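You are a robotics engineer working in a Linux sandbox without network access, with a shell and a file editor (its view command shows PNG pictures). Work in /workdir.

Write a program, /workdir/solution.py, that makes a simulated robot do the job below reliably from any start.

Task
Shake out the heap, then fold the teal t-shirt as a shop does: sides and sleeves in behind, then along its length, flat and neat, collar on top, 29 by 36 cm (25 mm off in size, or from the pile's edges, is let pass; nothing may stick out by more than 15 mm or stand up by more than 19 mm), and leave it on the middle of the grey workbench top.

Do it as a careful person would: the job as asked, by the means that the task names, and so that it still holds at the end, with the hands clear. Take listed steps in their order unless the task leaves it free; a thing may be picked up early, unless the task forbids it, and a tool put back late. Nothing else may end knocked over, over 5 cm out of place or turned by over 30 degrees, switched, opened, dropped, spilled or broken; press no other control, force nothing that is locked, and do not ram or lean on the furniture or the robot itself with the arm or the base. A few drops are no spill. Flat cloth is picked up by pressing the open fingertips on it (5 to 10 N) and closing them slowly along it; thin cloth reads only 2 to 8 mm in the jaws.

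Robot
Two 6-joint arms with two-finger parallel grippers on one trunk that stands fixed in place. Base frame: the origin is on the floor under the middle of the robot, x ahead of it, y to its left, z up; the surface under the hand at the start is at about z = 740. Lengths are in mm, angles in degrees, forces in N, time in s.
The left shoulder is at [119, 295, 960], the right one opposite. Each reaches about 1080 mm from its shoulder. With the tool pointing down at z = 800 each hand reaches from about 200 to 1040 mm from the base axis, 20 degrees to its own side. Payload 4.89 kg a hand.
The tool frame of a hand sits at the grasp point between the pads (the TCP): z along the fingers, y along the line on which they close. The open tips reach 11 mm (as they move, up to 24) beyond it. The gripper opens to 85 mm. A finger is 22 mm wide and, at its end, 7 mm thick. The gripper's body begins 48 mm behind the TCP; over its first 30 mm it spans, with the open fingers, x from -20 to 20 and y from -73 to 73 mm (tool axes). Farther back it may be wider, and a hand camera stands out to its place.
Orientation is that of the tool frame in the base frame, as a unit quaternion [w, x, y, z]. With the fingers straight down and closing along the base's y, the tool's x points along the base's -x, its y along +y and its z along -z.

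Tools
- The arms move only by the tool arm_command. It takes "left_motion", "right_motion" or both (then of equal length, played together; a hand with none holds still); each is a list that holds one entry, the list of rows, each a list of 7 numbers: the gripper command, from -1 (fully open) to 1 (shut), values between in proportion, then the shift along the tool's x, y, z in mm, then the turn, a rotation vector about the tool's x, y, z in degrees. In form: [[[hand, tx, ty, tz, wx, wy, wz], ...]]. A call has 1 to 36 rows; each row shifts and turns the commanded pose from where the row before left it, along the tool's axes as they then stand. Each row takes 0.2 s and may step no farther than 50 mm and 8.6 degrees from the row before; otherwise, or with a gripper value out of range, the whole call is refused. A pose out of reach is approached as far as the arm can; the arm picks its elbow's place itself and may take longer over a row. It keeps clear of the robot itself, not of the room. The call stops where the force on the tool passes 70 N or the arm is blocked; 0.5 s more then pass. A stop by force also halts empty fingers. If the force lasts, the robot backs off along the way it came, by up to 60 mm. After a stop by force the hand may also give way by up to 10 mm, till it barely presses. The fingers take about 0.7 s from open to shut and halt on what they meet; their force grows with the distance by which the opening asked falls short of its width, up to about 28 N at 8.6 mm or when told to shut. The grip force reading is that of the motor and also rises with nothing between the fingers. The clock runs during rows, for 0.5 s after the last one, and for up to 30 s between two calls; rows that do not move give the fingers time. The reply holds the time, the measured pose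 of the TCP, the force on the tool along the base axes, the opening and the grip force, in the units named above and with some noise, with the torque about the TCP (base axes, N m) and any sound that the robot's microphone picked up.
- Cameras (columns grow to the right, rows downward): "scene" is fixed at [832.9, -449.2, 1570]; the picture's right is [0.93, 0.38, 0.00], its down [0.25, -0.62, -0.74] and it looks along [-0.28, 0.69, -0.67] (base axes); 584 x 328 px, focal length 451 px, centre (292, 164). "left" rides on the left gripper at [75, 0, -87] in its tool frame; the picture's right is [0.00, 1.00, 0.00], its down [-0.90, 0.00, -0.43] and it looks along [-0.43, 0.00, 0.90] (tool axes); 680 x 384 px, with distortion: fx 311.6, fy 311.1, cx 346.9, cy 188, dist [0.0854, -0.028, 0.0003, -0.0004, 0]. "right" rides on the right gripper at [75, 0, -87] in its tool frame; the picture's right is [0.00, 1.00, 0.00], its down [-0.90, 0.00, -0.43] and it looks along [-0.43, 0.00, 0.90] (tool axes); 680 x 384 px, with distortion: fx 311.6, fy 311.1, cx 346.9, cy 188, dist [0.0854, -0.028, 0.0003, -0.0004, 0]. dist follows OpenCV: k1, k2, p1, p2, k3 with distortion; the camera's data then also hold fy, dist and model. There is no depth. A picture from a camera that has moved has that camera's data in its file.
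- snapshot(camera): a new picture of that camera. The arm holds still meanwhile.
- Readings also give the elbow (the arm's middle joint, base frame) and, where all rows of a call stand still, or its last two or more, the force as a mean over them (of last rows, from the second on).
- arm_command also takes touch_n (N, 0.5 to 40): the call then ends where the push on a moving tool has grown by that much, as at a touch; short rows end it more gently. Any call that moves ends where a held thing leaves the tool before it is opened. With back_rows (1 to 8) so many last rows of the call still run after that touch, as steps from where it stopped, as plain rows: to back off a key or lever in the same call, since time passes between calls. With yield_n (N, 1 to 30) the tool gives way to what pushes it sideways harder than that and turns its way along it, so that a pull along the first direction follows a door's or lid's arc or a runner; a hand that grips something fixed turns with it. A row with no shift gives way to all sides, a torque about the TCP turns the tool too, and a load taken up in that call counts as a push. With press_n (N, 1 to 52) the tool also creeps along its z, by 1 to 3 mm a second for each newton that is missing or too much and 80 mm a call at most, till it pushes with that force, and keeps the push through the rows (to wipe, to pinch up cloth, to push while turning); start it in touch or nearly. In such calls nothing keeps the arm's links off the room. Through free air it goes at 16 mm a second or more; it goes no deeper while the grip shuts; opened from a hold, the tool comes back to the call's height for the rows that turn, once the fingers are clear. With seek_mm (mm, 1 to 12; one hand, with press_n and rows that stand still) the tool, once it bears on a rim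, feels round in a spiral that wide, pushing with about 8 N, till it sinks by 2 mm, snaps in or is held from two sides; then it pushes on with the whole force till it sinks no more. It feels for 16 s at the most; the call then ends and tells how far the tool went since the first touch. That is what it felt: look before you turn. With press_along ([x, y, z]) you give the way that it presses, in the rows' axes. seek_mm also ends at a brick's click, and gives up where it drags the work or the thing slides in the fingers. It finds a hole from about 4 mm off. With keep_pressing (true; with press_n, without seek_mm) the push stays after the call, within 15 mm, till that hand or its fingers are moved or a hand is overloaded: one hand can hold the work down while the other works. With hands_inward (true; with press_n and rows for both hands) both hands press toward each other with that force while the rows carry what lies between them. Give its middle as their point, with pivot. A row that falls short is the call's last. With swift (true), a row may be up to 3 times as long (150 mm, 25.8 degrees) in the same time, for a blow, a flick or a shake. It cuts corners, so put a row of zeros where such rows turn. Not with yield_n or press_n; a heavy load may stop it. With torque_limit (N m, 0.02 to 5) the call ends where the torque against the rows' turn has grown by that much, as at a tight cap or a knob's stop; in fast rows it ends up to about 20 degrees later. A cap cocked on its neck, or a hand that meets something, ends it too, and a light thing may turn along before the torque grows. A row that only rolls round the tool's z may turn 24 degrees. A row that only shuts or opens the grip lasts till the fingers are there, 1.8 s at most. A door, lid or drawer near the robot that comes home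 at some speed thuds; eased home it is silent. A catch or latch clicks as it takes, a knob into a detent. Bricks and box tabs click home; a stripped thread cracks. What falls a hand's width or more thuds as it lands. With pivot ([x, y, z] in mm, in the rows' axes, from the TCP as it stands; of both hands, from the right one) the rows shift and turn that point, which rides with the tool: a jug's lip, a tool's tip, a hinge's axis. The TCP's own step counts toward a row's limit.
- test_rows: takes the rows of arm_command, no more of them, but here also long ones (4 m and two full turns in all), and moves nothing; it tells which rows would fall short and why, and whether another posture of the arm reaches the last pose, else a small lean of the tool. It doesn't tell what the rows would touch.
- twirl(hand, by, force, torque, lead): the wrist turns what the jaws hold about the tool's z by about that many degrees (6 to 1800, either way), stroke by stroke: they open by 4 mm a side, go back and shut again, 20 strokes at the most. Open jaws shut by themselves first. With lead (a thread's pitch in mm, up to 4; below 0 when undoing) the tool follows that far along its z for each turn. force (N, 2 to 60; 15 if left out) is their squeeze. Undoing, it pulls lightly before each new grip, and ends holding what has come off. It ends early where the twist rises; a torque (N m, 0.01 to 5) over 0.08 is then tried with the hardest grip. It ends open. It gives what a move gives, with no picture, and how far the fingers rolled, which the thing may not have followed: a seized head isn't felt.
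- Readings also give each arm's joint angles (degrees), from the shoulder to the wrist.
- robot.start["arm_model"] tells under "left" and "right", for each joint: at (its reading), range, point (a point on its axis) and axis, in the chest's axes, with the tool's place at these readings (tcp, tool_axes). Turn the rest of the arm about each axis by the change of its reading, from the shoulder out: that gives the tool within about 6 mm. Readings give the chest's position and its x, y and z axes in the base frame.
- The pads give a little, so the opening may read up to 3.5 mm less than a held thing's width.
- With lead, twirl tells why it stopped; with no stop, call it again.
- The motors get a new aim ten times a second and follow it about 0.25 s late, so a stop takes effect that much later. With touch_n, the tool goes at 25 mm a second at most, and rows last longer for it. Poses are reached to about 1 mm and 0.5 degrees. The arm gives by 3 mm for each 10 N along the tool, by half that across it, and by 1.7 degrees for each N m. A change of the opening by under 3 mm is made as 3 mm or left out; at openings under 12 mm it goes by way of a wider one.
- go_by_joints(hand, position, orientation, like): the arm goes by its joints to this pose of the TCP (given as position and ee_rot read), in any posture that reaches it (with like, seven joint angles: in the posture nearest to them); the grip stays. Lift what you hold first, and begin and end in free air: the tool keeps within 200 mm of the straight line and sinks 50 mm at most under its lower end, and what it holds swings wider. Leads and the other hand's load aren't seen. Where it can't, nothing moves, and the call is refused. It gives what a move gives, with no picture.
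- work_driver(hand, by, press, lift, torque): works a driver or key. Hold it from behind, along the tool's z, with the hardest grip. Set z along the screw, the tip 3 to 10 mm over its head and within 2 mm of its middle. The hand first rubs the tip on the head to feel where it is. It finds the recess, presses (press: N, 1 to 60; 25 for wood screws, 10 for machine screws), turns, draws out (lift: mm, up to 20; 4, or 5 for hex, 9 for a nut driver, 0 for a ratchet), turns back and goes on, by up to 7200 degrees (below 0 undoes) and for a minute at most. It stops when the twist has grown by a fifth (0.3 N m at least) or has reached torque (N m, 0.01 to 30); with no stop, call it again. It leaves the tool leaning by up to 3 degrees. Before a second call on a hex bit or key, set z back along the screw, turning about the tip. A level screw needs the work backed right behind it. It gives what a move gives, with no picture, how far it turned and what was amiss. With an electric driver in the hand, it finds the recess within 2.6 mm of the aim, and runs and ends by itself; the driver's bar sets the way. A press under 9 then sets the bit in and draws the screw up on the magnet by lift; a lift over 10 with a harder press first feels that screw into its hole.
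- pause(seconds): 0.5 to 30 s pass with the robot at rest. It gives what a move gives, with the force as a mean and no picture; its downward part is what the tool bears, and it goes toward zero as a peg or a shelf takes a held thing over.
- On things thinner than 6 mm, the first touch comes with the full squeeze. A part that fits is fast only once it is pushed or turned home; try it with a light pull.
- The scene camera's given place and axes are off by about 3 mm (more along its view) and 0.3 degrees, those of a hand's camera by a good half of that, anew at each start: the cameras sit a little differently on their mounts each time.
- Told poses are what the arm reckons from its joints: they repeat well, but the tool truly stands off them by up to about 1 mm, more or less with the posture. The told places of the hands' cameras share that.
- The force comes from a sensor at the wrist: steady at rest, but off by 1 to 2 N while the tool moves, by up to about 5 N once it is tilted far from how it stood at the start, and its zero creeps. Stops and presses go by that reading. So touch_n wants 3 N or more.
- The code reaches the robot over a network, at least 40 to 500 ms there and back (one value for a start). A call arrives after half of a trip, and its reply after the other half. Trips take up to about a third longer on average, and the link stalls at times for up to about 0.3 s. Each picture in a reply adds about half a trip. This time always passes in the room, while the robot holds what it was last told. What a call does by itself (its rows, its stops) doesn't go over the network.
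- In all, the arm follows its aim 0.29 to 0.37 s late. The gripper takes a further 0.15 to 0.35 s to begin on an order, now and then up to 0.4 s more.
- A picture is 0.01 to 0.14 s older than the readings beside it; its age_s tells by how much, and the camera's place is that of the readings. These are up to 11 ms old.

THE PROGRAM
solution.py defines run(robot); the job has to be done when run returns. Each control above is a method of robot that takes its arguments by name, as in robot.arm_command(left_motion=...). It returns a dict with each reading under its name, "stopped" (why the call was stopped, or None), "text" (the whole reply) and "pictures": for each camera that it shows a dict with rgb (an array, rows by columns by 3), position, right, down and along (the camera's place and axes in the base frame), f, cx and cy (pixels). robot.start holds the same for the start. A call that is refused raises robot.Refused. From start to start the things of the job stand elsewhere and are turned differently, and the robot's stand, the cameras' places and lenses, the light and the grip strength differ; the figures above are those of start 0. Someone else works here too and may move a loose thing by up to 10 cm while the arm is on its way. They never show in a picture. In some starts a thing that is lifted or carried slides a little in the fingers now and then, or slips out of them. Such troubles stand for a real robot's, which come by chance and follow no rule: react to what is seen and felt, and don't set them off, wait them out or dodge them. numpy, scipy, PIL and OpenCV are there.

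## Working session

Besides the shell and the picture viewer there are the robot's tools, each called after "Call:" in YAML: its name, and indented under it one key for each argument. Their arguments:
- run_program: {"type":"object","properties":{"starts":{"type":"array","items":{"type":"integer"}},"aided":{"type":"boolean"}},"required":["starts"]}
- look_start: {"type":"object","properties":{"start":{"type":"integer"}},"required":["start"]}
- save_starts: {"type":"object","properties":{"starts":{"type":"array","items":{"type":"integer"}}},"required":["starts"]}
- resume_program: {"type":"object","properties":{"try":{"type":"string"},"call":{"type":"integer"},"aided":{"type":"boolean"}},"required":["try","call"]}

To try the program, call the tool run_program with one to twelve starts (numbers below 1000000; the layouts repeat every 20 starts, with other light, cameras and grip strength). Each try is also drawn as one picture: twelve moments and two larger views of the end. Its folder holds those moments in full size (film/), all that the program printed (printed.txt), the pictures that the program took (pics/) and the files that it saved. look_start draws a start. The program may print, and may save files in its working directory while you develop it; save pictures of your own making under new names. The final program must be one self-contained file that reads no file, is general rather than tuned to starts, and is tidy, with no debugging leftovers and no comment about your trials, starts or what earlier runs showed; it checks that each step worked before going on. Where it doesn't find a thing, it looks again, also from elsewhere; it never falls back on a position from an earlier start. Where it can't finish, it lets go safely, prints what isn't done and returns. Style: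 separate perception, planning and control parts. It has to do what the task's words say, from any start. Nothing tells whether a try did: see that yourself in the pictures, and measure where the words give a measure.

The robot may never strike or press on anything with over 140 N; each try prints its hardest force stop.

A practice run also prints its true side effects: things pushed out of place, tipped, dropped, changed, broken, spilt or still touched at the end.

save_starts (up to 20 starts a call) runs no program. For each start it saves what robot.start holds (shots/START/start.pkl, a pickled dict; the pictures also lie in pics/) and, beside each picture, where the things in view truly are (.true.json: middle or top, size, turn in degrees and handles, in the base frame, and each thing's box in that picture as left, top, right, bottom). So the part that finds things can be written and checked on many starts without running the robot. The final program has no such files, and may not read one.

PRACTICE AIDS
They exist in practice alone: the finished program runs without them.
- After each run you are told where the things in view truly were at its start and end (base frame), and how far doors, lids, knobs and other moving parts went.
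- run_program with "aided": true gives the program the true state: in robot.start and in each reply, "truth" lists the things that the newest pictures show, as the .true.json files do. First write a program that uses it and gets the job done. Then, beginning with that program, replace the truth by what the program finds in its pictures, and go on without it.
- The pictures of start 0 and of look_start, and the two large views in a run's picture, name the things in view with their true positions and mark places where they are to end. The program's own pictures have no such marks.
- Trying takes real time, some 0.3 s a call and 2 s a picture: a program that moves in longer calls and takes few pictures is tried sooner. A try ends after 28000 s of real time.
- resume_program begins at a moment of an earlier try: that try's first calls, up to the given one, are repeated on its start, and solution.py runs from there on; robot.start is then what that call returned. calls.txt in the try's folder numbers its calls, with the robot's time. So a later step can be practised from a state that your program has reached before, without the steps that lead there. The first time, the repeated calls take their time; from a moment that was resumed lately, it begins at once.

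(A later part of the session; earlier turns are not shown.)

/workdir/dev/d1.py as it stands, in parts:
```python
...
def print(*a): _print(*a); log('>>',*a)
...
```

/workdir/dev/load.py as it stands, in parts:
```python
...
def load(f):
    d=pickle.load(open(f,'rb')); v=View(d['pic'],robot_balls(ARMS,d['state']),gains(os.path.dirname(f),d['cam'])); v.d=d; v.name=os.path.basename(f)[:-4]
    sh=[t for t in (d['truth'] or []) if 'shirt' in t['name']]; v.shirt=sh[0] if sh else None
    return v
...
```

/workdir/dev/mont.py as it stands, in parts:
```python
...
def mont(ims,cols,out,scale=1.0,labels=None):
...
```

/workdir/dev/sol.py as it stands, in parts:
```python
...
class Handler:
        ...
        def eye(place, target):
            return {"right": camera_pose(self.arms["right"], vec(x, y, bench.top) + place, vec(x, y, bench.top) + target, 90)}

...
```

```bash
cd /workdir/dev; cat planshow.py fitshow.py load.py; python fitshow.py /tmp/f17.png 4 0.5 '028_start17:*'; cat ../runs/028_start17/printed.txt | tail -20
```

```text
"""planshow.py out cols scale run:group ... : plan views (cropped round the cloth) with truth marks"""
from load import *
ims=[];labs=[]
for a in sys.argv[4:]:
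    run,g=a.split(':'); base=run; run='/workdir/runs/'+run; G=[x for x in groups(run) if len(x)>=3]; vs=[]
    for f in G[int(g)]:
        d=pickle.load(open(f,'rb')); v=View(d['pic'],robot_balls(ARMS,d['state'])); v.rgb*=np.float32(v.grey_gains(vec(700,250),740)); vs.append(v)
    sh=[t for t in (d['truth'] or []) if 'shirt' in t['name']]
    pl=PlanView(vs,758); im=picture(pl); m=pl.cloth(); truth_marks(im,sh[0] if sh else None)
    c=to_cell(GRID[m].mean(0)).astype(int); r=int(max(110,np.abs(to_cell(GRID[m])-c).max()+10))
    g=im.astype(np.float32); g=np.clip((g-40)*1.7,0,255).astype(np.uint8)
    ims.append(np.pad(g,((r,r),(r,r),(0,0)))[c[1]:c[1]+2*r,c[0]:c[0]+2*r]); labs.append(a)
mont(ims,int(sys.argv[2]),sys.argv[1],float(sys.argv[3]),labs)
"""fitshow.py out cols scale run:groups ... : plan views with the pattern fit and the chosen hold"""
from load import *
def draw_fit(im,p,col):
    full=np.vstack([HALF_OUTLINE,HALF_OUTLINE[::-1]*(-1,1)])
    for a,b in zip(full,np.roll(full,1,0)):
        if a[1]>p.pattern.high and b[1]>p.pattern.high or a[1]<p.pattern.low and b[1]<p.pattern.low: continue
        a=vec(a[0],np.clip(a[1],p.pattern.low,p.pattern.high)); b=vec(b[0],np.clip(b[1],p.pattern.low,p.pattern.high))
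        poly(im,[p.at(*a),p.at(*b)],col,False)
def bench_of(run):
    if not os.path.exists(run+'/bench.pkl'): run=sorted(glob.glob('/workdir/runs/*_start%s/bench.pkl'%run.split('start')[-1]))[-1][:-10]
    d=pickle.load(open(run+'/bench.pkl','rb')); b=Bench(*d[:5]); b.things=d[5]; return b
def one(fs,name):
    vs=[load(f) for f in fs]; vs.sort(key=lambda v:not v.on_hand); pl=PlanView(vs,745); im=picture(pl); b=bench_of(os.path.dirname(fs[0]))
    t=time.time(); l=Layout(pl,b); sh=[v.shirt for v in vs if v.shirt]
    if l.score:
        M=l.matched; hold=choose_side_hold(l,ARMS,[]) if l.known else None
        spots=hold.spots if hold else choose_tips(l,ARMS,[]) if l.share>0.3 else None
        print(name,'sh %.2f'%l.share,'sc %.0f/%.0f ang %.0f'%(l.score,l.rival,l.whole.angle),'pr %.0f'%l.print_area,' '.join('%s %.1f/%.1f'%(k[:4],M[k,-1],M[k,1]) for k in SEAMS),'flat',[k for k in(-1,1) if l.side_is_flat(k)],'folded',folded_side(l),'hold',hold and (hold.side,hold.on_line),'top',sh and sh[-1]['top_z'],'t %.1f'%(time.time()-t))
        if l.known: draw_fit(im,l.top,(0,255,255)); draw_fit(im,l.bottom,(0,200,255))
        for h,s in (spots or {}).items(): dot(im,s.point,(255,0,255) if hold else (255,128,0),4,h[0].upper())
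    truth_marks(im,sh[-1] if sh else None)
    c=np.round(to_cell(vec(b.far,b.left))).astype(int); return np.ascontiguousarray(im[c[1]:c[1]+345,c[0]:c[0]+390])
if __name__=='__main__':
    ims=[];lab=[]
    for a in sys.argv[4:]:
        r,g=a.split(':')
        for run in sorted(glob.glob('/workdir/runs/'+r)):
            G=groups(run)
            if g in'*+': G=[x for x in G if len(x)>=3][g=='+':]
            for k in (range(len(G)) if g in'*+' else map(int,g.split(','))):
                if k>=len(G): continue
                lab.append(run.split('/')[-1].replace('start','')+' '+os.path.basename(G[k][0])[:4]); ims.append(one(G[k],lab[-1]))
    mont(ims,int(sys.argv[2]),sys.argv[1],float(sys.argv[3]),lab)
import sys,pickle,glob,time,os; sys.path.insert(0,'/workdir/dev')
from sol import *; from mont import mont
_s=pickle.load(open('/workdir/shots/0/start.pkl','rb'))
ARMS={h:Arm(h,_s['arm_model'][h],np.array(_s['chest position'])) for h in HANDS}
GAINS={}
def gains(run,cam):
    k=(run.split('start')[-1],cam)
    if k not in GAINS:
        f=sorted(glob.glob(run+'/s[0-9]*%s.pkl'%cam))[0]; d=pickle.load(open(f,'rb'))
        GAINS[k]=d['gains'] if d.get('gains') is not None else View(d['pic'],robot_balls(ARMS,d['state'])).grey_gains(vec(700,250),740)
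    return GAINS[k]
def load(f):
    d=pickle.load(open(f,'rb')); v=View(d['pic'],robot_balls(ARMS,d['state']),gains(os.path.dirname(f),d['cam'])); v.d=d; v.name=os.path.basename(f)[:-4]
    sh=[t for t in (d['truth'] or []) if 'shirt' in t['name']]; v.shirt=sh[0] if sh else None
    return v
def groups(run):
    """snapshots with consecutive call numbers"""
    out=[];last=-9
    for f in sorted(glob.glob(run+'/s[0-9]*.pkl')):
        k=int(os.path.basename(f)[1:4])
        if k!=last+1: out.append([])
        out[-1].append(f); last=k
    return out
def picture(pl): return np.ascontiguousarray(np.clip(pl.merge([v.rgb[...,::-1] for v in pl.views]),0,255).astype(np.uint8))
def poly(im,pts,col,closed=True): cv2.polylines(im,[np.round(to_cell(np.array(pts))*8).astype(np.int32)],closed,col,1,cv2.LINE_AA,3)
def dot(im,p,col,r=3,txt=None):
    c=tuple(np.round(to_cell(np.array(p,float))).astype(int).tolist()); cv2.circle(im,c,r,col,-1)
    if txt: cv2.putText(im,txt,(c[0]+4,c[1]-4),0,0.45,col,1)
def truth_marks(im,sh):
    if sh:
        for p,t in zip(sh['own_corners']+[sh['neck']],['A','B','S','T','N']): dot(im,p[:2],(0,0,255),2,t)
028_17 s002 sh 0.12 sc 287/275 ang 340 pr 0 hem 0.0/0.0 side 0.0/0.0 cuff 0.9/0.0 shou 0.6/0.0 neck 0.0/0.0 flat [] folded None hold None top 871.0 t 0.1
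028_17 s029 sh 0.57 sc 1292/472 ang 320 pr 4369 hem 0.2/0.0 side 1.0/0.0 cuff 1.0/0.0 shou 0.9/0.9 neck 0.8/0.9 flat [] folded None hold None top 787.0 t 0.2
Shaking the shirt out
Spreading the shirt by two tips
Laying the shirt out by one side
Laying the shirt out by one side
Laying the shirt out by one side
Folding the first side in behind
Laying the shirt out by one side
Folding the first side in behind
Laying the shirt out by one side
Folding the first side in behind
Laying the shirt out by one side
the shirt is not foldedTraceback (most recent call last):
  File "/workdir/dev/fitshow.py", line 32, in <module>
    lab.append(run.split('/')[-1].replace('start','')+' '+os.path.basename(G[k][0])[:4]); ims.append(one(G[k],lab[-1]))
                                                                                                     ~~~^^^^^^^^^^^^^^
  File "/workdir/dev/fitshow.py", line 18, in one
    print(name,'sh %.2f'%l.share,'sc %.0f/%.0f ang %.0f'%(l.score,l.rival,l.whole.angle),'pr %.0f'%l.print_area,' '.join('%s %.1f/%.1f'%(k[:4],M[k,-1],M[k,1]) for k in SEAMS),'flat',[k for k in(-1,1) if l.side_is_flat(k)],'folded',folded_side(l),'hold',hold and (hold.side,hold.on_line),'top',sh and sh[-1]['top_z'],'t %.1f'%(time.time()-t))
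                                                                                                                                                                                                                                                                       ^^^^^^^^^
AttributeError: 'Hold' object has no attribute 'side'
```

```bash
cd /workdir/dev; sed -i 's/(hold.side,hold.on_line)/(hold.near_side,hold.on_line)/' fitshow.py; python fitshow.py /tmp/f17.png 4 1.15 '028_start17:+' | cut -c1-200;  python fitshow.py /tmp/f11.png 4 1.15 '028_start11:+' | cut -c1-200; grep -v '^MOVE\|^  ' ../runs/028_start11/log.txt | cut -c1-200 | head -70
```

```text
028_17 s029 sh 0.57 sc 1292/472 ang 320 pr 4369 hem 0.2/0.0 side 1.0/0.0 cuff 1.0/0.0 shou 0.9/0.9 neck 0.8/0.9 flat [] folded None hold None top 787.0 t 0.2
028_17 s041 sh 0.71 sc 1183/480 ang 185 pr 0 hem 1.0/0.6 side 1.0/0.8 cuff 0.6/0.7 shou 0.0/0.0 neck 0.0/0.0 flat [] folded None hold (False, False) top 771.0 t 0.2
028_17 s052 sh 0.78 sc 1067/515 ang 286 pr 5375 hem 1.0/0.7 side 1.0/0.0 cuff 0.0/0.0 shou 0.5/0.7 neck 0.6/1.0 flat [] folded None hold (True, False) top 782.0 t 0.2
028_17 s063 sh 0.74 sc 1692/813 ang 266 pr 662 hem 1.0/0.9 side 1.0/0.0 cuff 1.0/0.0 shou 1.0/0.1 neck 1.0/1.0 flat [-1] folded None hold (False, False) top 766.0 t 0.2
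028_17 s075 sh 0.76 sc 1426/674 ang 270 pr 4962 hem 0.7/1.0 side 0.0/1.0 cuff 0.0/0.0 shou 0.3/0.6 neck 1.0/1.0 flat [1] folded None hold (True, True) top 766.0 t 0.2
028_17 s087 sh 0.71 sc 1609/915 ang 272 pr 731 hem 1.0/0.5 side 1.0/0.0 cuff 1.0/0.0 shou 1.0/0.2 neck 1.0/1.0 flat [-1] folded None hold (False, False) top 766.0 t 0.2
028_17 s098 sh 0.76 sc 1344/676 ang 269 pr 4881 hem 0.7/1.0 side 0.0/1.0 cuff 0.0/0.0 shou 0.3/0.5 neck 1.0/1.0 flat [1] folded None hold (True, True) top 765.0 t 0.2
028_17 s110 sh 0.72 sc 1554/845 ang 270 pr 3750 hem 1.0/0.5 side 1.0/0.0 cuff 1.0/0.0 shou 1.0/0.1 neck 1.0/1.0 flat [-1] folded None hold (False, False) top 766.0 t 0.2
028_17 s122 sh 0.76 sc 1349/696 ang 270 pr 5100 hem 0.8/1.0 side 0.0/1.0 cuff 0.0/0.0 shou 0.3/0.4 neck 1.0/1.0 flat [1] folded None hold (True, True) top 765.0 t 0.2
028_17 s133 sh 0.71 sc 1555/853 ang 271 pr 638 hem 1.0/0.5 side 1.0/0.0 cuff 1.0/0.0 shou 1.0/0.1 neck 1.0/1.0 flat [-1] folded None hold (False, False) top 768.0 t 0.2
028_17 s145 sh 0.76 sc 1314/685 ang 270 pr 4919 hem 0.8/1.0 side 0.0/1.0 cuff 0.0/0.0 shou 0.3/0.5 neck 1.0/1.0 flat [1] folded None hold (True, True) top 764.0 t 0.2
028_11 s030 sh 0.26 sc 381/308 ang 96 pr 0 hem 0.2/0.0 side 0.9/0.0 cuff 0.0/0.0 shou 0.3/0.0 neck 0.0/0.0 flat [] folded None hold None top 802.0 t 0.1
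028_11 s056 sh 0.61 sc 1126/221 ang 38 pr 0 hem 0.0/0.1 side 0.0/1.0 cuff 0.0/1.0 shou 0.8/1.0 neck 1.0/1.0 flat [] folded None hold (False, False) top 773.0 t 0.2
028_11 s067 sh 0.81 sc 1498/698 ang 90 pr 4306 hem 0.6/1.0 side 0.0/1.0 cuff 0.0/1.0 shou 0.2/1.0 neck 1.0/1.0 flat [1] folded None hold (False, True) top 768.0 t 0.2
028_11 s080 sh 0.19 sc 402/335 ang 120 pr 0 hem 0.0/0.0 side 0.0/0.0 cuff 0.0/0.8 shou 0.0/0.9 neck 0.0/0.7 flat [] folded None hold None top 841.0 t 0.1
028_11 s106 sh 0.21 sc 405/380 ang 25 pr 44 hem 0.0/0.0 side 0.4/0.0 cuff 0.4/0.0 shou 0.9/0.0 neck 0.0/0.0 flat [] folded None hold None top 818.0 t 0.1
028_11 s132 sh 0.43 sc 418/390 ang 40 pr 0 hem 0.0/0.2 side 0.0/1.0 cuff 0.4/0.0 shou 0.8/0.0 neck 0.0/0.0 flat [] folded None hold None top 802.0 t 0.1
028_11 s143 sh 0.51 sc 640/497 ang -3 pr 0 hem 0.9/0.6 side 0.9/0.0 cuff 0.0/0.0 shou 0.5/0.0 neck 0.7/0.0 flat [] folded None hold None top 814.0 t 0.1
028_11 s151 sh 0.51 sc 626/505 ang -3 pr 0 hem 0.9/0.6 side 0.9/0.0 cuff 0.0/0.0 shou 0.5/0.0 neck 0.8/0.5 flat [] folded None hold None top 794.0 t 0.1
028_11 s162 sh 0.71 sc 1014/506 ang 60 pr 3931 hem 0.0/0.5 side 0.0/0.7 cuff 0.0/1.0 shou 0.4/1.0 neck 1.0/1.0 flat [] folded None hold (False, False) top 789.0 t 0.2
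028_11 s174 sh 0.73 sc 875/481 ang 83 pr 5556 hem 0.6/1.0 side 0.0/0.7 cuff 0.0/0.0 shou 0.0/0.4 neck 0.0/0.5 flat [] folded None hold (False, True) top 772.0 t 0.2
028_11 s187 sh 0.60 sc 636/604 ang 59 pr 512 hem 0.5/1.0 side 0.0/0.3 cuff 0.0/0.0 shou 0.1/0.0 neck 0.5/0.0 flat [] folded None hold None top 783.0 t 0.2
None
bench [ 395. 1200. -405.  821.] -10.0
>> Shaking the shirt out
pinch {'left': [690.0, 103.0, 762.0, 0.0, 0.0, 71.0]}
pinch {'left': [575.0, 326.0, 762.0, 0.0, 0.0, 84.0]}
pinch {'right': [615.0, 256.0, 762.0, -0.0, 0.0, 129.0]}
LOOK share 0.26 score 381 rival 308 angle 96 print 0 hem 0.2/0.0 side 0.9/0.0 cuff 0.0/0.0 shoulder 0.3/0.0 neck 0.0/0.0
>> Shaking the shirt out
pinch {'left': [496.0, 101.0, 762.0, -0.0, 0.0, 106.0]}
pinch {'left': [517.0, 206.0, 762.0, 0.0, 0.0, 84.0]}
pinch {'right': [568.0, 211.0, 762.0, -0.0, 0.0, 95.0]}
LOOK share 0.61 score 1126 rival 220 angle 38 print 0 hem 0.0/0.1 side 0.0/1.0 cuff 0.0/1.0 shoulder 0.8/1.0 neck 1.0/1.0
>> Laying the shirt out by one side
HOLD False False {'left': [170.0, 613.0], 'right': [258.0, 47.0]} face up False [ 43. 545.] [796.  52.]
pinch {'left': [828.0, 481.0, 762.0, 0.0, 0.0, 38.0], 'right': [438.0, 61.0, 762.0, 0.0, 0.0, 84.0]}
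LOOK share 0.81 score 1497 rival 698 angle 90 print 4306 hem 0.6/1.0 side 0.0/1.0 cuff 0.0/1.0 shoulder 0.2/1.0 neck 1.0/1.0
>> Folding the first side in behind
HOLD False True {'left': [120.0, 626.0], 'right': [120.0, 23.0]} face up True [ 23. 487.] [796.  52.]
pinch {'left': [724.0, 714.0, 762.0, -0.0, 0.0, 94.0], 'right': [728.0, 111.0, 762.0, -0.0, 0.0, 90.0]}
>> That did not work: the left hand holds no cloth
LOOK share 0.19 score 401 rival 335 angle 120 print 0 hem 0.0/0.0 side 0.0/0.0 cuff 0.0/0.8 shoulder 0.0/0.9 neck 0.0/0.7
>> Shaking the shirt out
pinch {'left': [547.0, 273.0, 762.0, 0.0, 0.0, 34.0]}
pinch {'left': [616.0, 211.0, 762.0, -0.0, 0.0, 100.0]}
pinch {'right': [612.0, 270.0, 762.0, -0.0, 0.0, 123.0]}
>> That did not work: the left hand holds no cloth
LOOK share 0.21 score 405 rival 382 angle 25 print 44 hem 0.0/0.0 side 0.4/0.0 cuff 0.4/0.0 shoulder 0.9/0.0 neck 0.0/0.0
>> Shaking the shirt out
pinch {'left': [518.0, 282.0, 762.0, 0.0, 0.0, 31.0]}
pinch {'left': [595.0, 213.0, 762.0, 0.0, 0.0, 77.0]}
pinch {'right': [560.0, 225.0, 762.0, 0.0, 0.0, 72.0]}
LOOK share 0.43 score 393 rival 392 angle 130 print 0 hem 1.0/0.4 side 0.2/0.0 cuff 0.0/0.0 shoulder 0.0/0.2 neck 0.0/0.0
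>> Spreading the shirt by two tips
pinch {'left': [702.0, 283.0, 762.0, 0.0, -0.0, -12.0], 'right': [461.0, 70.0, 762.0, 0.0, 0.0, 70.0]}
LOOK share 0.51 score 644 rival 496 angle -3 print 0 hem 0.9/0.6 side 0.9/0.0 cuff 0.0/0.0 shoulder 0.5/0.0 neck 0.6/0.0
>> Spreading the shirt by two tips
pinch {'left': [942.0, 192.0, 763.0, 9.0, -4.0, 159.0], 'right': [438.0, 89.0, 762.0, 0.0, 0.0, 65.0]}
>> That did not work: stopped in row 3 (right hand): the force on the tool passed its limit at 70 N (the readings are from after the stop); the commanded pose is now the measured one
LOOK share 0.51 score 625 rival 504 angle 4 print 0 hem 0.4/1.0 side 0.0/0.9 cuff 0.0/0.0 shoulder 0.0/0.3 neck 0.0/0.0
>> Spreading the shirt by two tips
pinch {'left': [946.0, 189.0, 763.0, 10.0, -3.0, -18.0], 'right': [442.0, 92.0, 762.0, 0.0, 0.0, 66.0]}
LOOK share 0.71 score 1014 rival 508 angle 60 print 3938 hem 0.0/0.5 side 0.0/0.7 cuff 0.0/1.0 shoulder 0.4/1.0 neck 1.0/1.0
>> Laying the shirt out by one side
HOLD False False {'left': [130.0, 626.0], 'right': [135.0, 93.0]} face up True [ 94. 498.] [796.  52.]
pinch {'left': [832.0, 616.0, 762.0, 0.0, 0.0, 61.0], 'right': [566.0, 154.0, 762.0, -0.0, 0.0, 99.0]}
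LOOK share 0.73 score 875 rival 479 angle 84 print 5556 hem 0.6/1.0 side 0.0/0.7 cuff 0.0/0.0 shoulder 0.0/0.5 neck 0.0/0.4
>> Folding the first side in behind
HOLD False True {'left': [89.0, 638.0], 'right': [112.0, 13.0]} face up True [ 18. 460.] [796.  52.]
pinch {'left': [708.0, 712.0, 762.0, -0.0, 0.0, 91.0], 'right': [666.0, 88.0, 762.0, 0.0, 0.0, 74.0]}
LOOK share 0.60 score 636 rival 592 angle 57 print 512 hem 0.8/0.8 side 0.6/0.2 cuff 0.1/0.0 shoulder 0.2/0.0 neck 0.0/0.0
>> the shirt is not folded
```

View /tmp/f17.png

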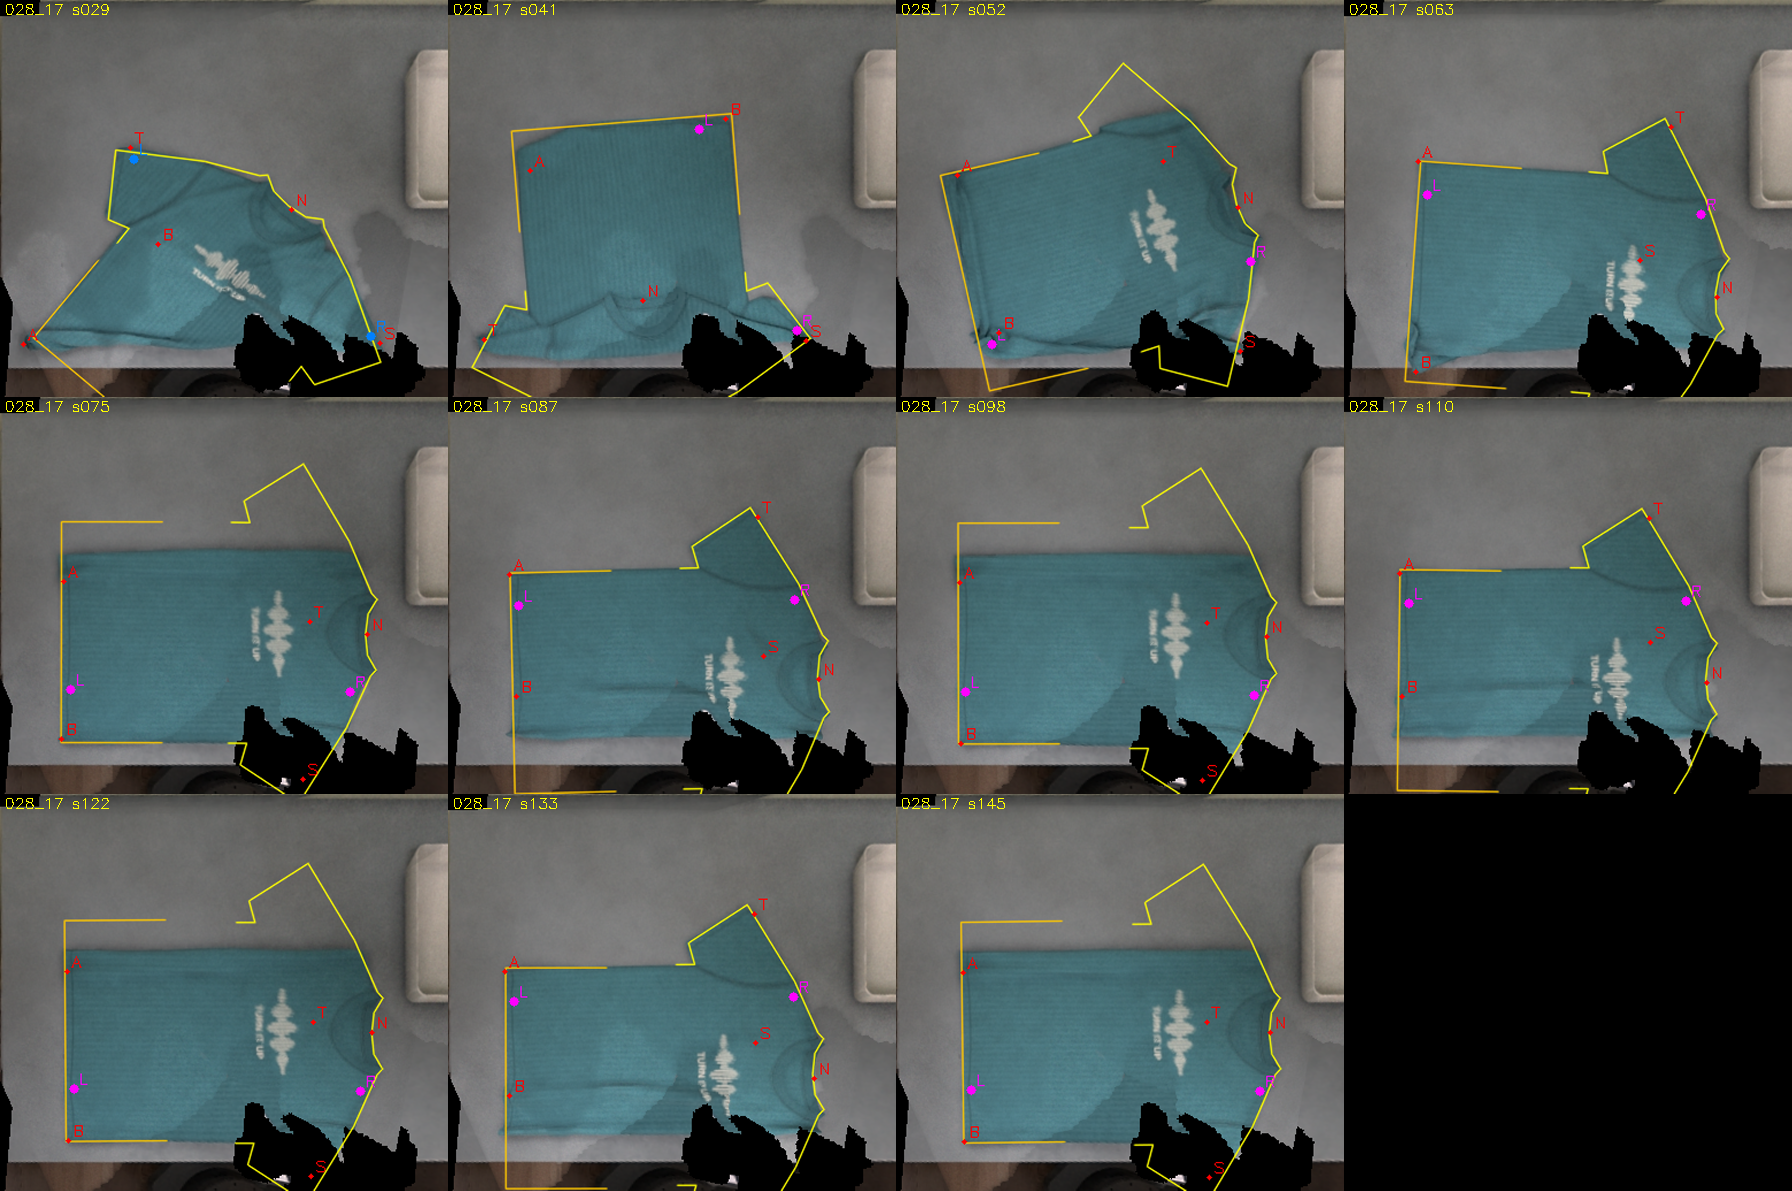

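```bash
cd /workdir/dev; cat parts/b_view.py; cat > t20.py <<'E'
from load import *
ims=[];lab=[]
for f in sys.argv[2:]:
    v=load('/workdir/runs/'+f); im=np.clip(v.rgb[...,::-1],0,255).astype(np.uint8).copy(); im[~v.free.astype(bool)]=im[~v.free.astype(bool)]//2+np.uint8([0,0,90]); ims.append(im); lab.append(f); print(f,v.eye.round(), v.d['state']['left_position'],v.d['state']['right_position'],v.d['state']['right_elbow'])
mont(ims,3,sys.argv[1],0.9,lab)
E
python t20.py /tmp/a.png 028_start17/s087_left.pkl 028_start17/s088_right.pkl 028_start17/s089_scene.pkl 028_start11/s067_left.pkl 028_start11/s068_right.pkl 028_start11/s069_scene.pkl
```

```text
# =============================================================================
# Perception: pictures and the plan view made from them
# =============================================================================

CELL = 2.5
MAP_X, MAP_Y = np.arange(1450, 50, -CELL), np.arange(1150, -750, -CELL)
GRID = np.stack(np.meshgrid(MAP_X, MAP_Y, indexing="ij"), -1)


def to_cell(points):
    """Base (x, y) to the plan view's (column, row)."""
    return (vec(MAP_X[0], MAP_Y[0]) - np.asarray(points)[..., :2])[..., ::-1] / CELL


def to_base(cells):
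    return vec(MAP_X[0], MAP_Y[0]) - np.asarray(cells, float)[..., ::-1] * CELL


def sample(image, points):
    cells = to_cell(np.reshape(points, (-1, 2)))
    values = ndimage.map_coordinates(np.asarray(image, np.float32), cells.T[::-1], order=1)
    return values.reshape(np.shape(points)[:-1])


def disc(radius):
    size = 2 * int(round(radius / CELL)) + 1
    return cv2.getStructuringElement(cv2.MORPH_ELLIPSE, (size, size))


def morph(mask, operation, radius):
    return cv2.morphologyEx(mask.astype(np.uint8), operation, disc(radius)) > 0


def largest_blob(mask):
    count, labels, stats, _ = cv2.connectedComponentsWithStats(mask.astype(np.uint8))
    return labels == 1 + np.argmax(stats[1:, cv2.CC_STAT_AREA]) if count > 1 else mask > 0


class View:
    """One picture with its camera, and which of its pixels the robot hides."""

    def __init__(self, picture, balls, gains=(1.0, 1.0, 1.0)):
        self.rgb = np.asarray(picture["rgb"], np.float32) * np.float32(gains)
        self.eye = np.array(picture["position"], float)
        self.axes = np.array([picture["right"], picture["down"], picture["along"]], float)
        self.focal = vec(picture["f"], picture.get("fy", picture["f"]))
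        self.centre = vec(picture["cx"], picture["cy"])
        self.dist = np.array(picture.get("dist", np.zeros(5)), float)
        self.on_hand = "dist" in picture
        self.free = self._free_pixels(balls)

    def project(self, points):
        d = (np.asarray(points, np.float32) - self.eye.astype(np.float32)) @ self.axes.T.astype(np.float32)
        x, y = d[..., 0] / np.maximum(d[..., 2], 1), d[..., 1] / np.maximum(d[..., 2], 1)
        k1, k2, p1, p2, k3 = self.dist.tolist()
        r2 = np.minimum(x * x + y * y, 2.0)
        gain = 1 + r2 * (k1 + r2 * (k2 + r2 * k3))
        u = x * gain + 2 * p1 * x * y + p2 * (r2 + 2 * x * x)
        v = y * gain + 2 * p2 * x * y + p1 * (r2 + 2 * y * y)
        pixels = np.stack([u, v], -1) * self.focal + self.centre
        return np.where(((d[..., 2] > 1) & (r2 < 2.0))[..., None], pixels, -99).astype(np.float32)

    def rays(self, pixels):
        flat = ((np.asarray(pixels, float) - self.centre) / self.focal).reshape(-1, 1, 2)
        flat = cv2.undistortPoints(flat, np.eye(3), self.dist)[:, 0]
        rays = np.column_stack([flat, np.ones(len(flat))]) @ self.axes
        return rays / np.linalg.norm(rays, axis=1, keepdims=True)

    def _free_pixels(self, balls):
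        height, width = self.rgb.shape[:2]
        pixels = np.stack(np.meshgrid(np.arange(1.5, width, 4), np.arange(1.5, height, 4)), -1)
        towards = balls[:, :3] - self.eye
        distance = np.linalg.norm(towards, axis=1)
        apart = distance > balls[:, 3] + 15
        cosine = self.rays(pixels) @ (towards / distance[:, None])[apart].T
        hidden = (cosine > np.sqrt(1 - (balls[apart, 3] / distance[apart]) ** 2)).any(1)
        free = (~hidden).reshape(pixels.shape[:2]).astype(np.float32)
        return cv2.resize(free, (width, height)) > 0.9

    def grey_gains(self, centre, height):
        """The colour gains that make the bench top round this place look grey."""
        spots = GRID[::4, ::4][np.linalg.norm(GRID[::4, ::4] - centre, axis=-1) < 400]
        pixels = np.round(self.project(np.column_stack([spots, np.full(len(spots), height)]))).astype(int)
        pixels = pixels[((pixels >= 0) & (pixels < self.free.shape[::-1])).all(1)]
        pixels = pixels[self.free[pixels[:, 1], pixels[:, 0]]]
        colours = self.rgb[pixels[:, 1], pixels[:, 0]] + 1 if len(pixels) > 100 else self.rgb[self.free] + 1
        return np.median(colours[:, 1:2] / colours, axis=0)

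    def tealness(self):
        """Per pixel: about 0 on anything grey, about 1 on the shirt."""
        smooth = cv2.GaussianBlur(self.rgb, (0, 0), 0.7) + 4
        cool = np.minimum(smooth[..., 1], smooth[..., 2] + 10)
        tint = 1 - smooth[..., 0] / cool
        teal = tint[self.free & (cool > 50) & (tint > 0.28)]
        return tint / (np.median(teal) if len(teal) > 300 else 0.42)

    def plan(self, height):
        """Where each cell of the plan view at this height lies in the picture, and its weight."""
        points = np.dstack([GRID, np.full(GRID.shape[:2], height)]).astype(np.float32)
        pixels = self.project(points)
        border = cv2.distanceTransform(np.pad(self.free[1:-1, 1:-1], 1).astype(np.uint8), cv2.DIST_L2, 3)
        fade = cv2.remap(np.minimum(border / 12, 1), pixels, None, cv2.INTER_LINEAR)
        distance = np.linalg.norm(points - self.eye.astype(np.float32), axis=-1)
        sharpness = (self.focal[0] / distance) ** 2 * ((self.eye[2] - height) / distance) ** 3
        return pixels, (fade * sharpness * (1.0 if self.on_hand else 0.1)).astype(np.float32)


def robot_balls(arms, readings):
    """Spheres (x, y, z, radius) that together cover both arms and grippers."""
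    balls = []
    for hand, arm in arms.items():
        chain = arm.skeleton(readings[hand + "_joint angles"])
        for a, b, radius in zip(chain[:-2], chain[1:-1], (85, 75, 80, 62, 65, 65)):
            balls += [[*(a + (b - a) * t), radius] for t in np.linspace(0, 1, int(norm(b - a) / 40) + 2)]
        w, x, y, z = readings[hand + "_ee_rot"]
        axes, jaw = Rotation.from_quat([x, y, z, w]).as_matrix(), readings[hand + "_width"] / 2
        tip = tip_depth(2 * jaw)
        parts = [(0, 0, -190, 50), (0, 0, -150, 50), (0, 0, -110, 48), (75, 0, -95, 38), (40, 0, -120, 30)]
        for side in (-1, 1):
            parts += [(x, side * (jaw + 4), tip - back, 7.5) for x in (-7, 7) for back in (4, 12, 20, 28, 36)]
            parts += [(0, side * (jaw + out), tip - back, radius) for out, back, radius in
                      ((8, 22, 11), (12, 36, 14), (14, 50, 19), (28, 52, 17), (0, 60, 22), (30, 70, 22))]
        balls += [[*(readings[hand + "_position"] + axes @ part[:3]), part[3]] for part in np.array(parts)]
    return np.array(balls)


class PlanView:
    """Several views merged into one map of the bench top, seen from straight above."""

    def __init__(self, views, height):
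        self.views, self.height = views, height
        self.layers = [view.plan(height) for view in views]
        self.weight = sum(weight for _, weight in self.layers)
        self.seen = self.weight > 1e-4
        self.teal = self.merge([np.clip(view.tealness(), -0.3, 1.3) for view in views])

    def merge(self, images):
        """The weighted mean of these images, one for each of the first views."""
        total, weights = 0, 1e-9
        for image, (pixels, weight) in zip(images, self.layers):
            flat = cv2.remap(np.asarray(image, np.float32), pixels, None, cv2.INTER_LINEAR)
            total, weights = total + flat.T * weight.T, weights + weight.T
        return (total / weights).T

    def cloth(self):
        mask = morph(self.teal > 0.5, cv2.MORPH_OPEN, 3)
        return ndimage.binary_fill_holes(largest_blob(morph(mask, cv2.MORPH_CLOSE, 3)))
028_start17/s087_left.pkl [ 629.  624. 1400.] [617.2, 625.0, 1286.2] [616.8, 207.0, 1286.5] [249.9, -224.9, 1285.9]
028_start17/s088_right.pkl [ 628.  216. 1399.] [617.2, 625.0, 1286.2] [616.8, 207.0, 1286.5] [249.9, -224.9, 1285.9]
028_start17/s089_scene.pkl [ 801. 1097. 1972.] [617.2, 625.0, 1286.2] [616.8, 207.0, 1286.5] [249.9, -224.9, 1285.9]
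028_start11/s067_left.pkl [ 626.  587. 1400.] [614.5, 586.0, 1286.3] [612.0, 176.1, 1286.1] [238.9, -234.0, 1298.1]
028_start11/s068_right.pkl [ 623.  176. 1400.] [614.5, 586.0, 1286.3] [612.0, 176.1, 1286.1] [238.9, -234.0, 1298.1]
028_start11/s069_scene.pkl [ 868.  926. 1596.] [614.5, 586.0, 1286.3] [612.0, 176.1, 1286.1] [238.9, -234.0, 1298.1]
```

View /tmp/a.png

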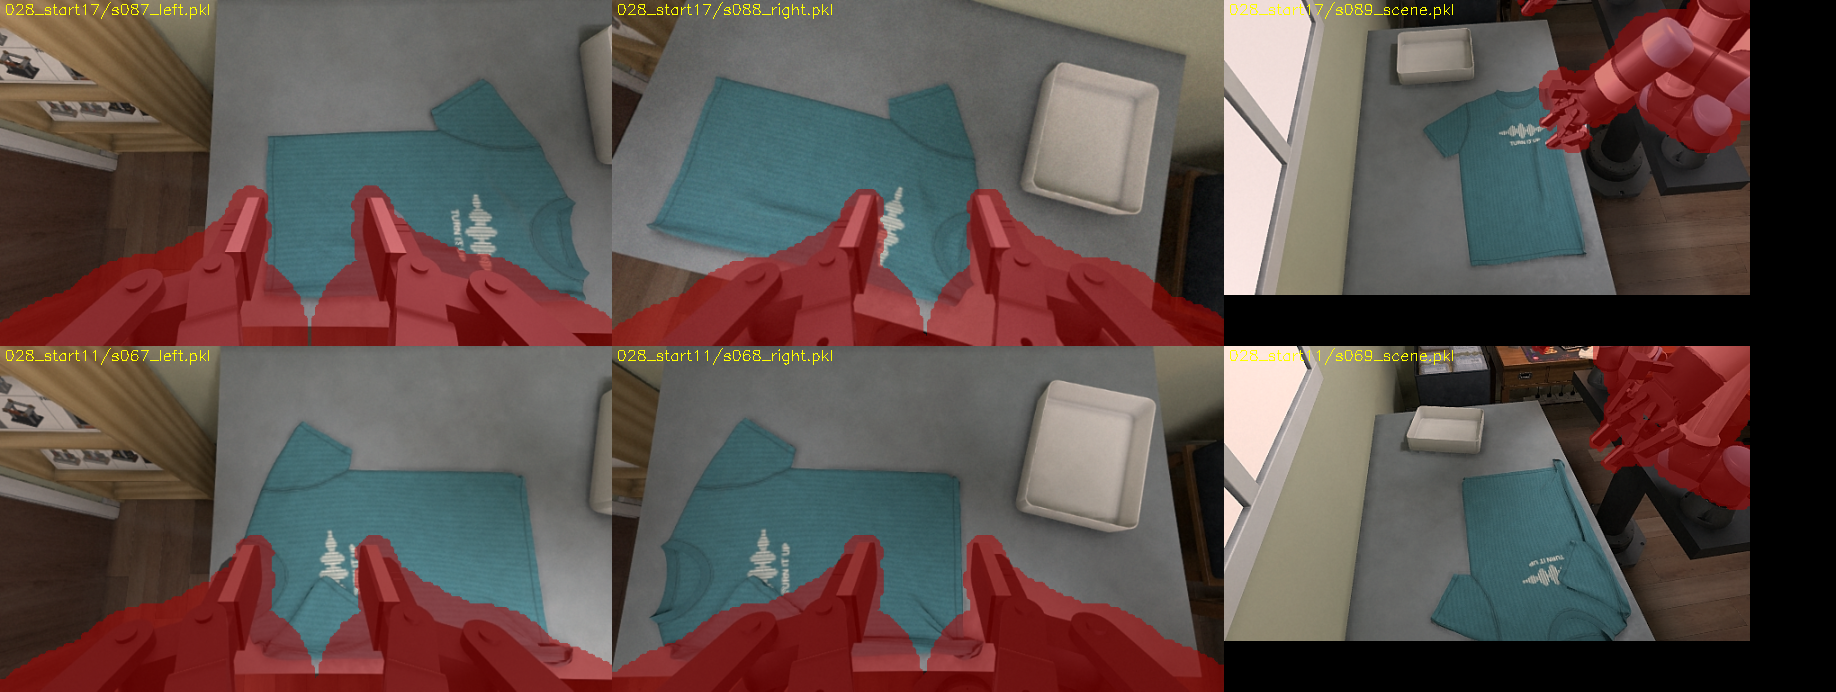

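View /tmp/f11.png

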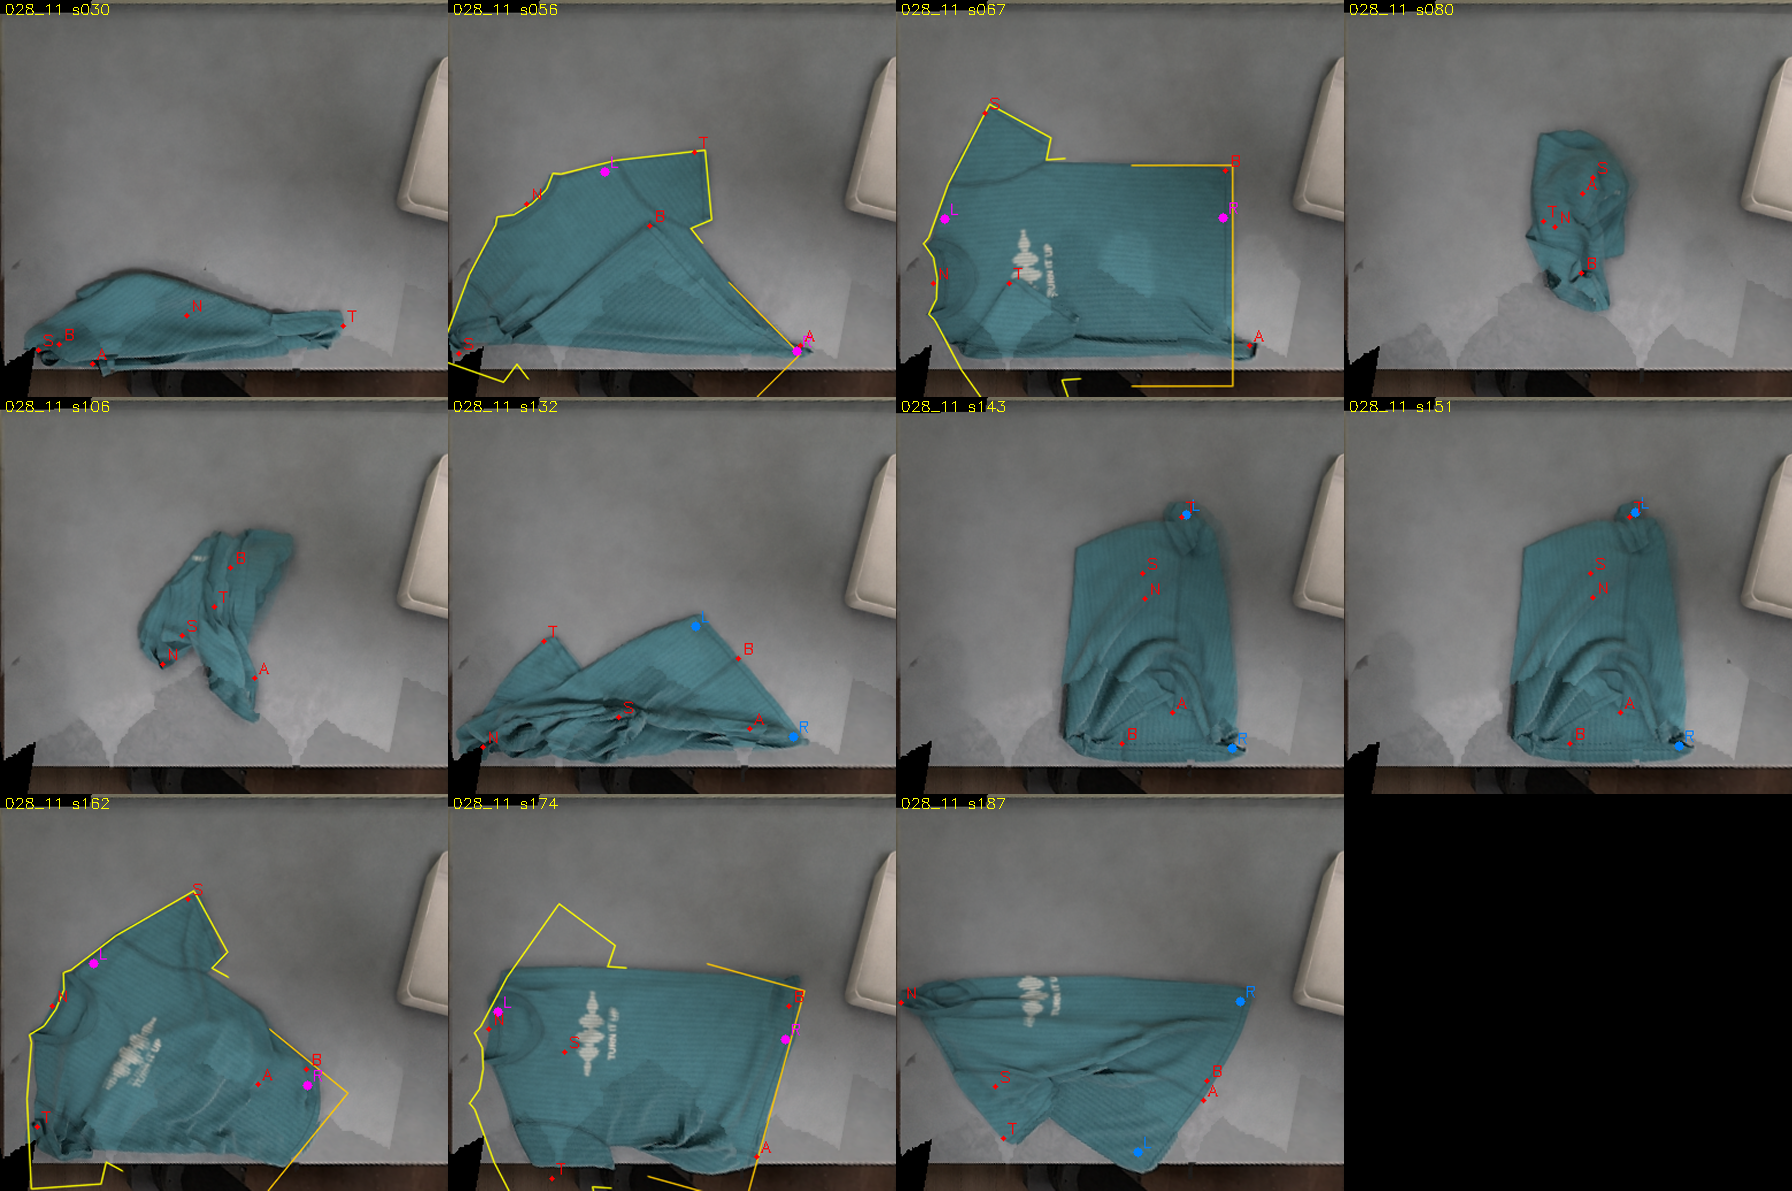

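```bash
cd /workdir; cat dev/parts/m_control.py; grep -n "" runs/028_start11/log.txt | sed -n '/Folding the first side/,/LOOK/p' | cut -c1-230 | head -24
```

```text
# =============================================================================
# Control: moving the hands and taking pictures
# =============================================================================

class Rig:
    """The robot as the job uses it: poses in the base frame in, readings out."""

    def __init__(self, robot):
        self.robot = robot
        self.readings = robot.start
        chest = np.array(robot.start["chest position"], float)
        self.arms = {hand: Arm(hand, robot.start["arm_model"][hand], chest) for hand in HANDS}
        self.jaws = {hand: min(OPEN, self.width(hand)) for hand in HANDS}
        self.gains = {}

    def width(self, hand):
        return self.readings[hand + "_width"]

    def grip(self, hand):
        return self.readings[hand + "_grasp_force"]

    def holds(self, hand):
        return self.jaws[hand] == SHUT and self.width(hand) > 1.5

    def force(self, hand):
        return np.array(self.readings[hand + "_wrist_force"], float)

    def pose(self, hand):
        w, x, y, z = self.readings[hand + "_ee_rot"]
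        lean, yaw = lean_and_yaw(Rotation.from_quat([x, y, z, w]).as_matrix())
        pose = vec(*self.readings[hand + "_position"], *lean, yaw)
        roll = self.arms[hand].side * self.readings[hand + "_joint angles"][6]
        pose[5] += 360 * round((roll - self.arms[hand].links(pose)[2]) / 360)
        return pose

    def poses(self, hands=HANDS):
        return {hand: self.pose(hand) for hand in hands}

    def view(self, camera):
        picture = self.robot.snapshot(camera=camera)["pictures"][camera]
        return View(picture, robot_balls(self.arms, self.readings), self.gains.get(camera, 1.0))

    def move(self, *legs, **options):
        """Play legs in turn. A leg maps hands to a pose, or to a pose and a jaw opening;
        "speed" (mm a row) or "rows" set its pace."""
        hands = [hand for hand in HANDS if any(hand in leg for leg in legs)]
        now = {hand: np.append(self.pose(hand), self.jaws[hand]) for hand in hands}
        tracks = {hand: [] for hand in hands}
        swift = any(leg.get("speed", 45) > 48 for leg in legs)
        for leg in legs:
            goal = {hand: np.append(leg.get(hand, []), now[hand][len(leg.get(hand, [])):]) for hand in hands}
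            count = leg.get("rows", 1)
            for hand in hands:
                change = goal[hand] - now[hand]
                count = max(count, int(np.ceil(norm(change[:3]) / leg.get("speed", 45))),
                            int(np.ceil(np.hypot(norm(change[3:5]), change[5]) / (20 if swift else 6.6))))
            for hand in hands:
                for step in range(1, count + 1):
                    state = now[hand] + (goal[hand] - now[hand]) * step / count
                    state[6] = goal[hand][6]
                    tracks[hand].append(state)
            now = goal
        return self.play(tracks, **({"swift": True} if swift else {}), **options)

    def play(self, tracks, **options):
        """Run equally long tracks of states (pose and jaw opening); tells why they stopped early, if so."""
        length = len(next(iter(tracks.values())))
        for first in range(0, length, 36):
            motions = {}
            for hand, track in tracks.items():
                last, rows = self.pose(hand), []
                for state in track[first:first + 36]:
                    axes = tool_axes(last)
                    spin = Rotation.from_matrix(axes.T @ tool_axes(state)).as_rotvec(degrees=True)
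                    rows.append([float(np.clip(1 - 2 * state[6] / OPEN, -1, 1)),
                                 *(axes.T @ (state[:3] - last[:3])).tolist(), *spin.tolist()])
                    last = state
                motions[hand + "_motion"] = [rows]
                self.jaws[hand] = float(last[6])
            self.readings = self.robot.arm_command(**motions, **options)
            if self.readings["stopped"]:
                return self.readings["stopped"]
        return None

    def travel(self, goal, opening=NARROW_PINCH):
        """The legs that take these hands to these poses with the arms kept apart."""
        start = self.poses()
        return [{**stop, **with_jaws({hand: stop[hand] for hand in goal}, opening), "speed": 140}
                for stop in route(self.arms, start, {**start, **goal})]
86:>> Folding the first side in behind
87:HOLD False True {'left': [120.0, 626.0], 'right': [120.0, 23.0]} face up True [ 23. 487.] [796.  52.]
88:pinch {'left': [724.0, 714.0, 762.0, -0.0, 0.0, 94.0], 'right': [728.0, 111.0, 762.0, -0.0, 0.0, 90.0]}
89:  #70 [1661 +4] t=178.7 (+4.6, 7 rows) {'swift': True} L [722, 715, 765] F[-0.3, 0.2, 0.7] w44.7 g0 R [728, 111, 766] F[0.2, -0.6, 0.1] w44.7 g0 
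90:  #71 [1671 +10] t=180.0 (+1.3, 2 rows) {'press_n': 7} L [723, 715, 764] F[-1.3, -0.8, 8.4] w45.2 g1 R [728, 111, 764] F[-1.1, -1.5, 7.5] w45.2 g1 
91:  #72 [1809 +138] t=187.0 (+7.0, 6 rows) {'press_n': 7} L [723, 715, 766] F[-1.2, -1.0, 4.4] w4.4 g3 R [729, 112, 767] F[-0.8, 1.3, 6.0] w4.4 g16 
92:  #73 [1894 +86] t=194.4 (+7.4, 6 rows)  L [723, 715, 766] F[-0.7, -0.8, 2.9] w4.4 g4 
93:  #74 [1926 +32] t=197.8 (+3.4, 7 rows) {'swift': True} L [460, 670, 1326] F[-1.1, -0.4, 0.5] w3.9 g3 R [463, 68, 1324] F[-0.5, 0.7, -1.2] w4.4 g16 
94:  #75 [1943 +17] t=200.4 (+2.6, 16 rows) {'touch_n': 4.5} L [460, 700, 1326] F[-0.8, 0.4, 1.3] w0.8 g2 R [464, 39, 1323] F[0.0, 0.7, -1.6] w3.9 g16 stopped in row 8 (right hand): the force on the tool changed by as much as was 
95:>> That did not work: the left hand holds no cloth
96:  #76 [1955 +12] t=201.7 (+1.3, 2 rows) {'swift': True} L [461, 699, 1328] F[-0.7, -0.4, 0.7] w0.0 g22 R [463, 39, 1324] F[0.0, -0.4, -1.8] w3.6 g26 
97:  #77 [2012 +58] t=207.0 (+5.3, 16 rows) {'swift': True} L [762, 763, 1390] F[-1.5, 0.7, 1.3] w0.0 g22 R [524, 286, 799] F[0.5, 0.1, -0.6] w3.1 g26 
98:  #78 [2035 +23] t=210.3 (+3.3, 8 rows)  L [724, 745, 1496] F[-0.9, 1.0, 2.2] w34.8 g0 R [523, 286, 919] F[0.3, -0.4, -0.8] w35.1 g0 
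99:  #79 [2038 +3] t=212.4 (+2.1, 5 rows) {'swift': True} L [613, 586, 1285] F[-0.7, 0.2, 0.9] w44.7 g0 R [613, 177, 1286] F[1.0, 2.0, -0.4] w45.2 g0 
100:  #80 snap left oc [[780, 303, 806], [608, 305, 771], [816, 281, 744], [721, 388, 741]] neck [708, 363, 743] open 0.20 top 841
101:  #81 snap right oc [[780, 303, 806], [608, 305, 771], [816, 281, 744], [721, 388, 741]] neck [708, 363, 743] open 0.20 top 841
102:  #82 snap scene oc [[780, 303, 806], [608, 305, 771], [816, 281, 744], [721, 388, 741]] neck [708, 363, 743] open 0.20 top 841
103:LOOK share 0.19 score 401 rival 335 angle 120 print 0 hem 0.0/0.0 side 0.0/0.0 cuff 0.0/0.8 shoulder 0.0/0.9 neck 0.0/0.7
223:>> Folding the first side in behind
224:HOLD False True {'left': [89.0, 638.0], 'right': [112.0, 13.0]} face up True [ 18. 460.] [796.  52.]
225:pinch {'left': [708.0, 712.0, 762.0, -0.0, 0.0, 91.0], 'right': [666.0, 88.0, 762.0, 0.0, 0.0, 74.0]}
226:  #177 [3941 +8] t=474.0 (+4.5, 8 rows) {'swift': True} L [707, 710, 766] F[0.8, -0.1, 1.3] w45.2 g0 R [665, 88, 765] F[0.0, -0.2, -0.7] w45.5 g0  stops so far: 1, the hardest at 70 N
227:  #178 [3954 +13] t=475.4 (+1.4, 2 rows) {'press_n': 7} L [707, 710, 764] F[0.2, 0.3, 1.7] w45.2 g0 R [666, 88, 763] F[-0.9, -1.1, 6.5] w46.0 g2  stops so far: 1, the hardest at 70 N
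228:  #179 [3969 +15] t=478.1 (+2.7, 2 rows) {'press_n': 7} L [707, 710, 763] F[0.0, -0.4, 5.6] w45.5 g1 R [666, 88, 763] F[-0.1, -0.5, 7.3] w44.7 g1  stops so far: 1, the hardest at 70 N
```

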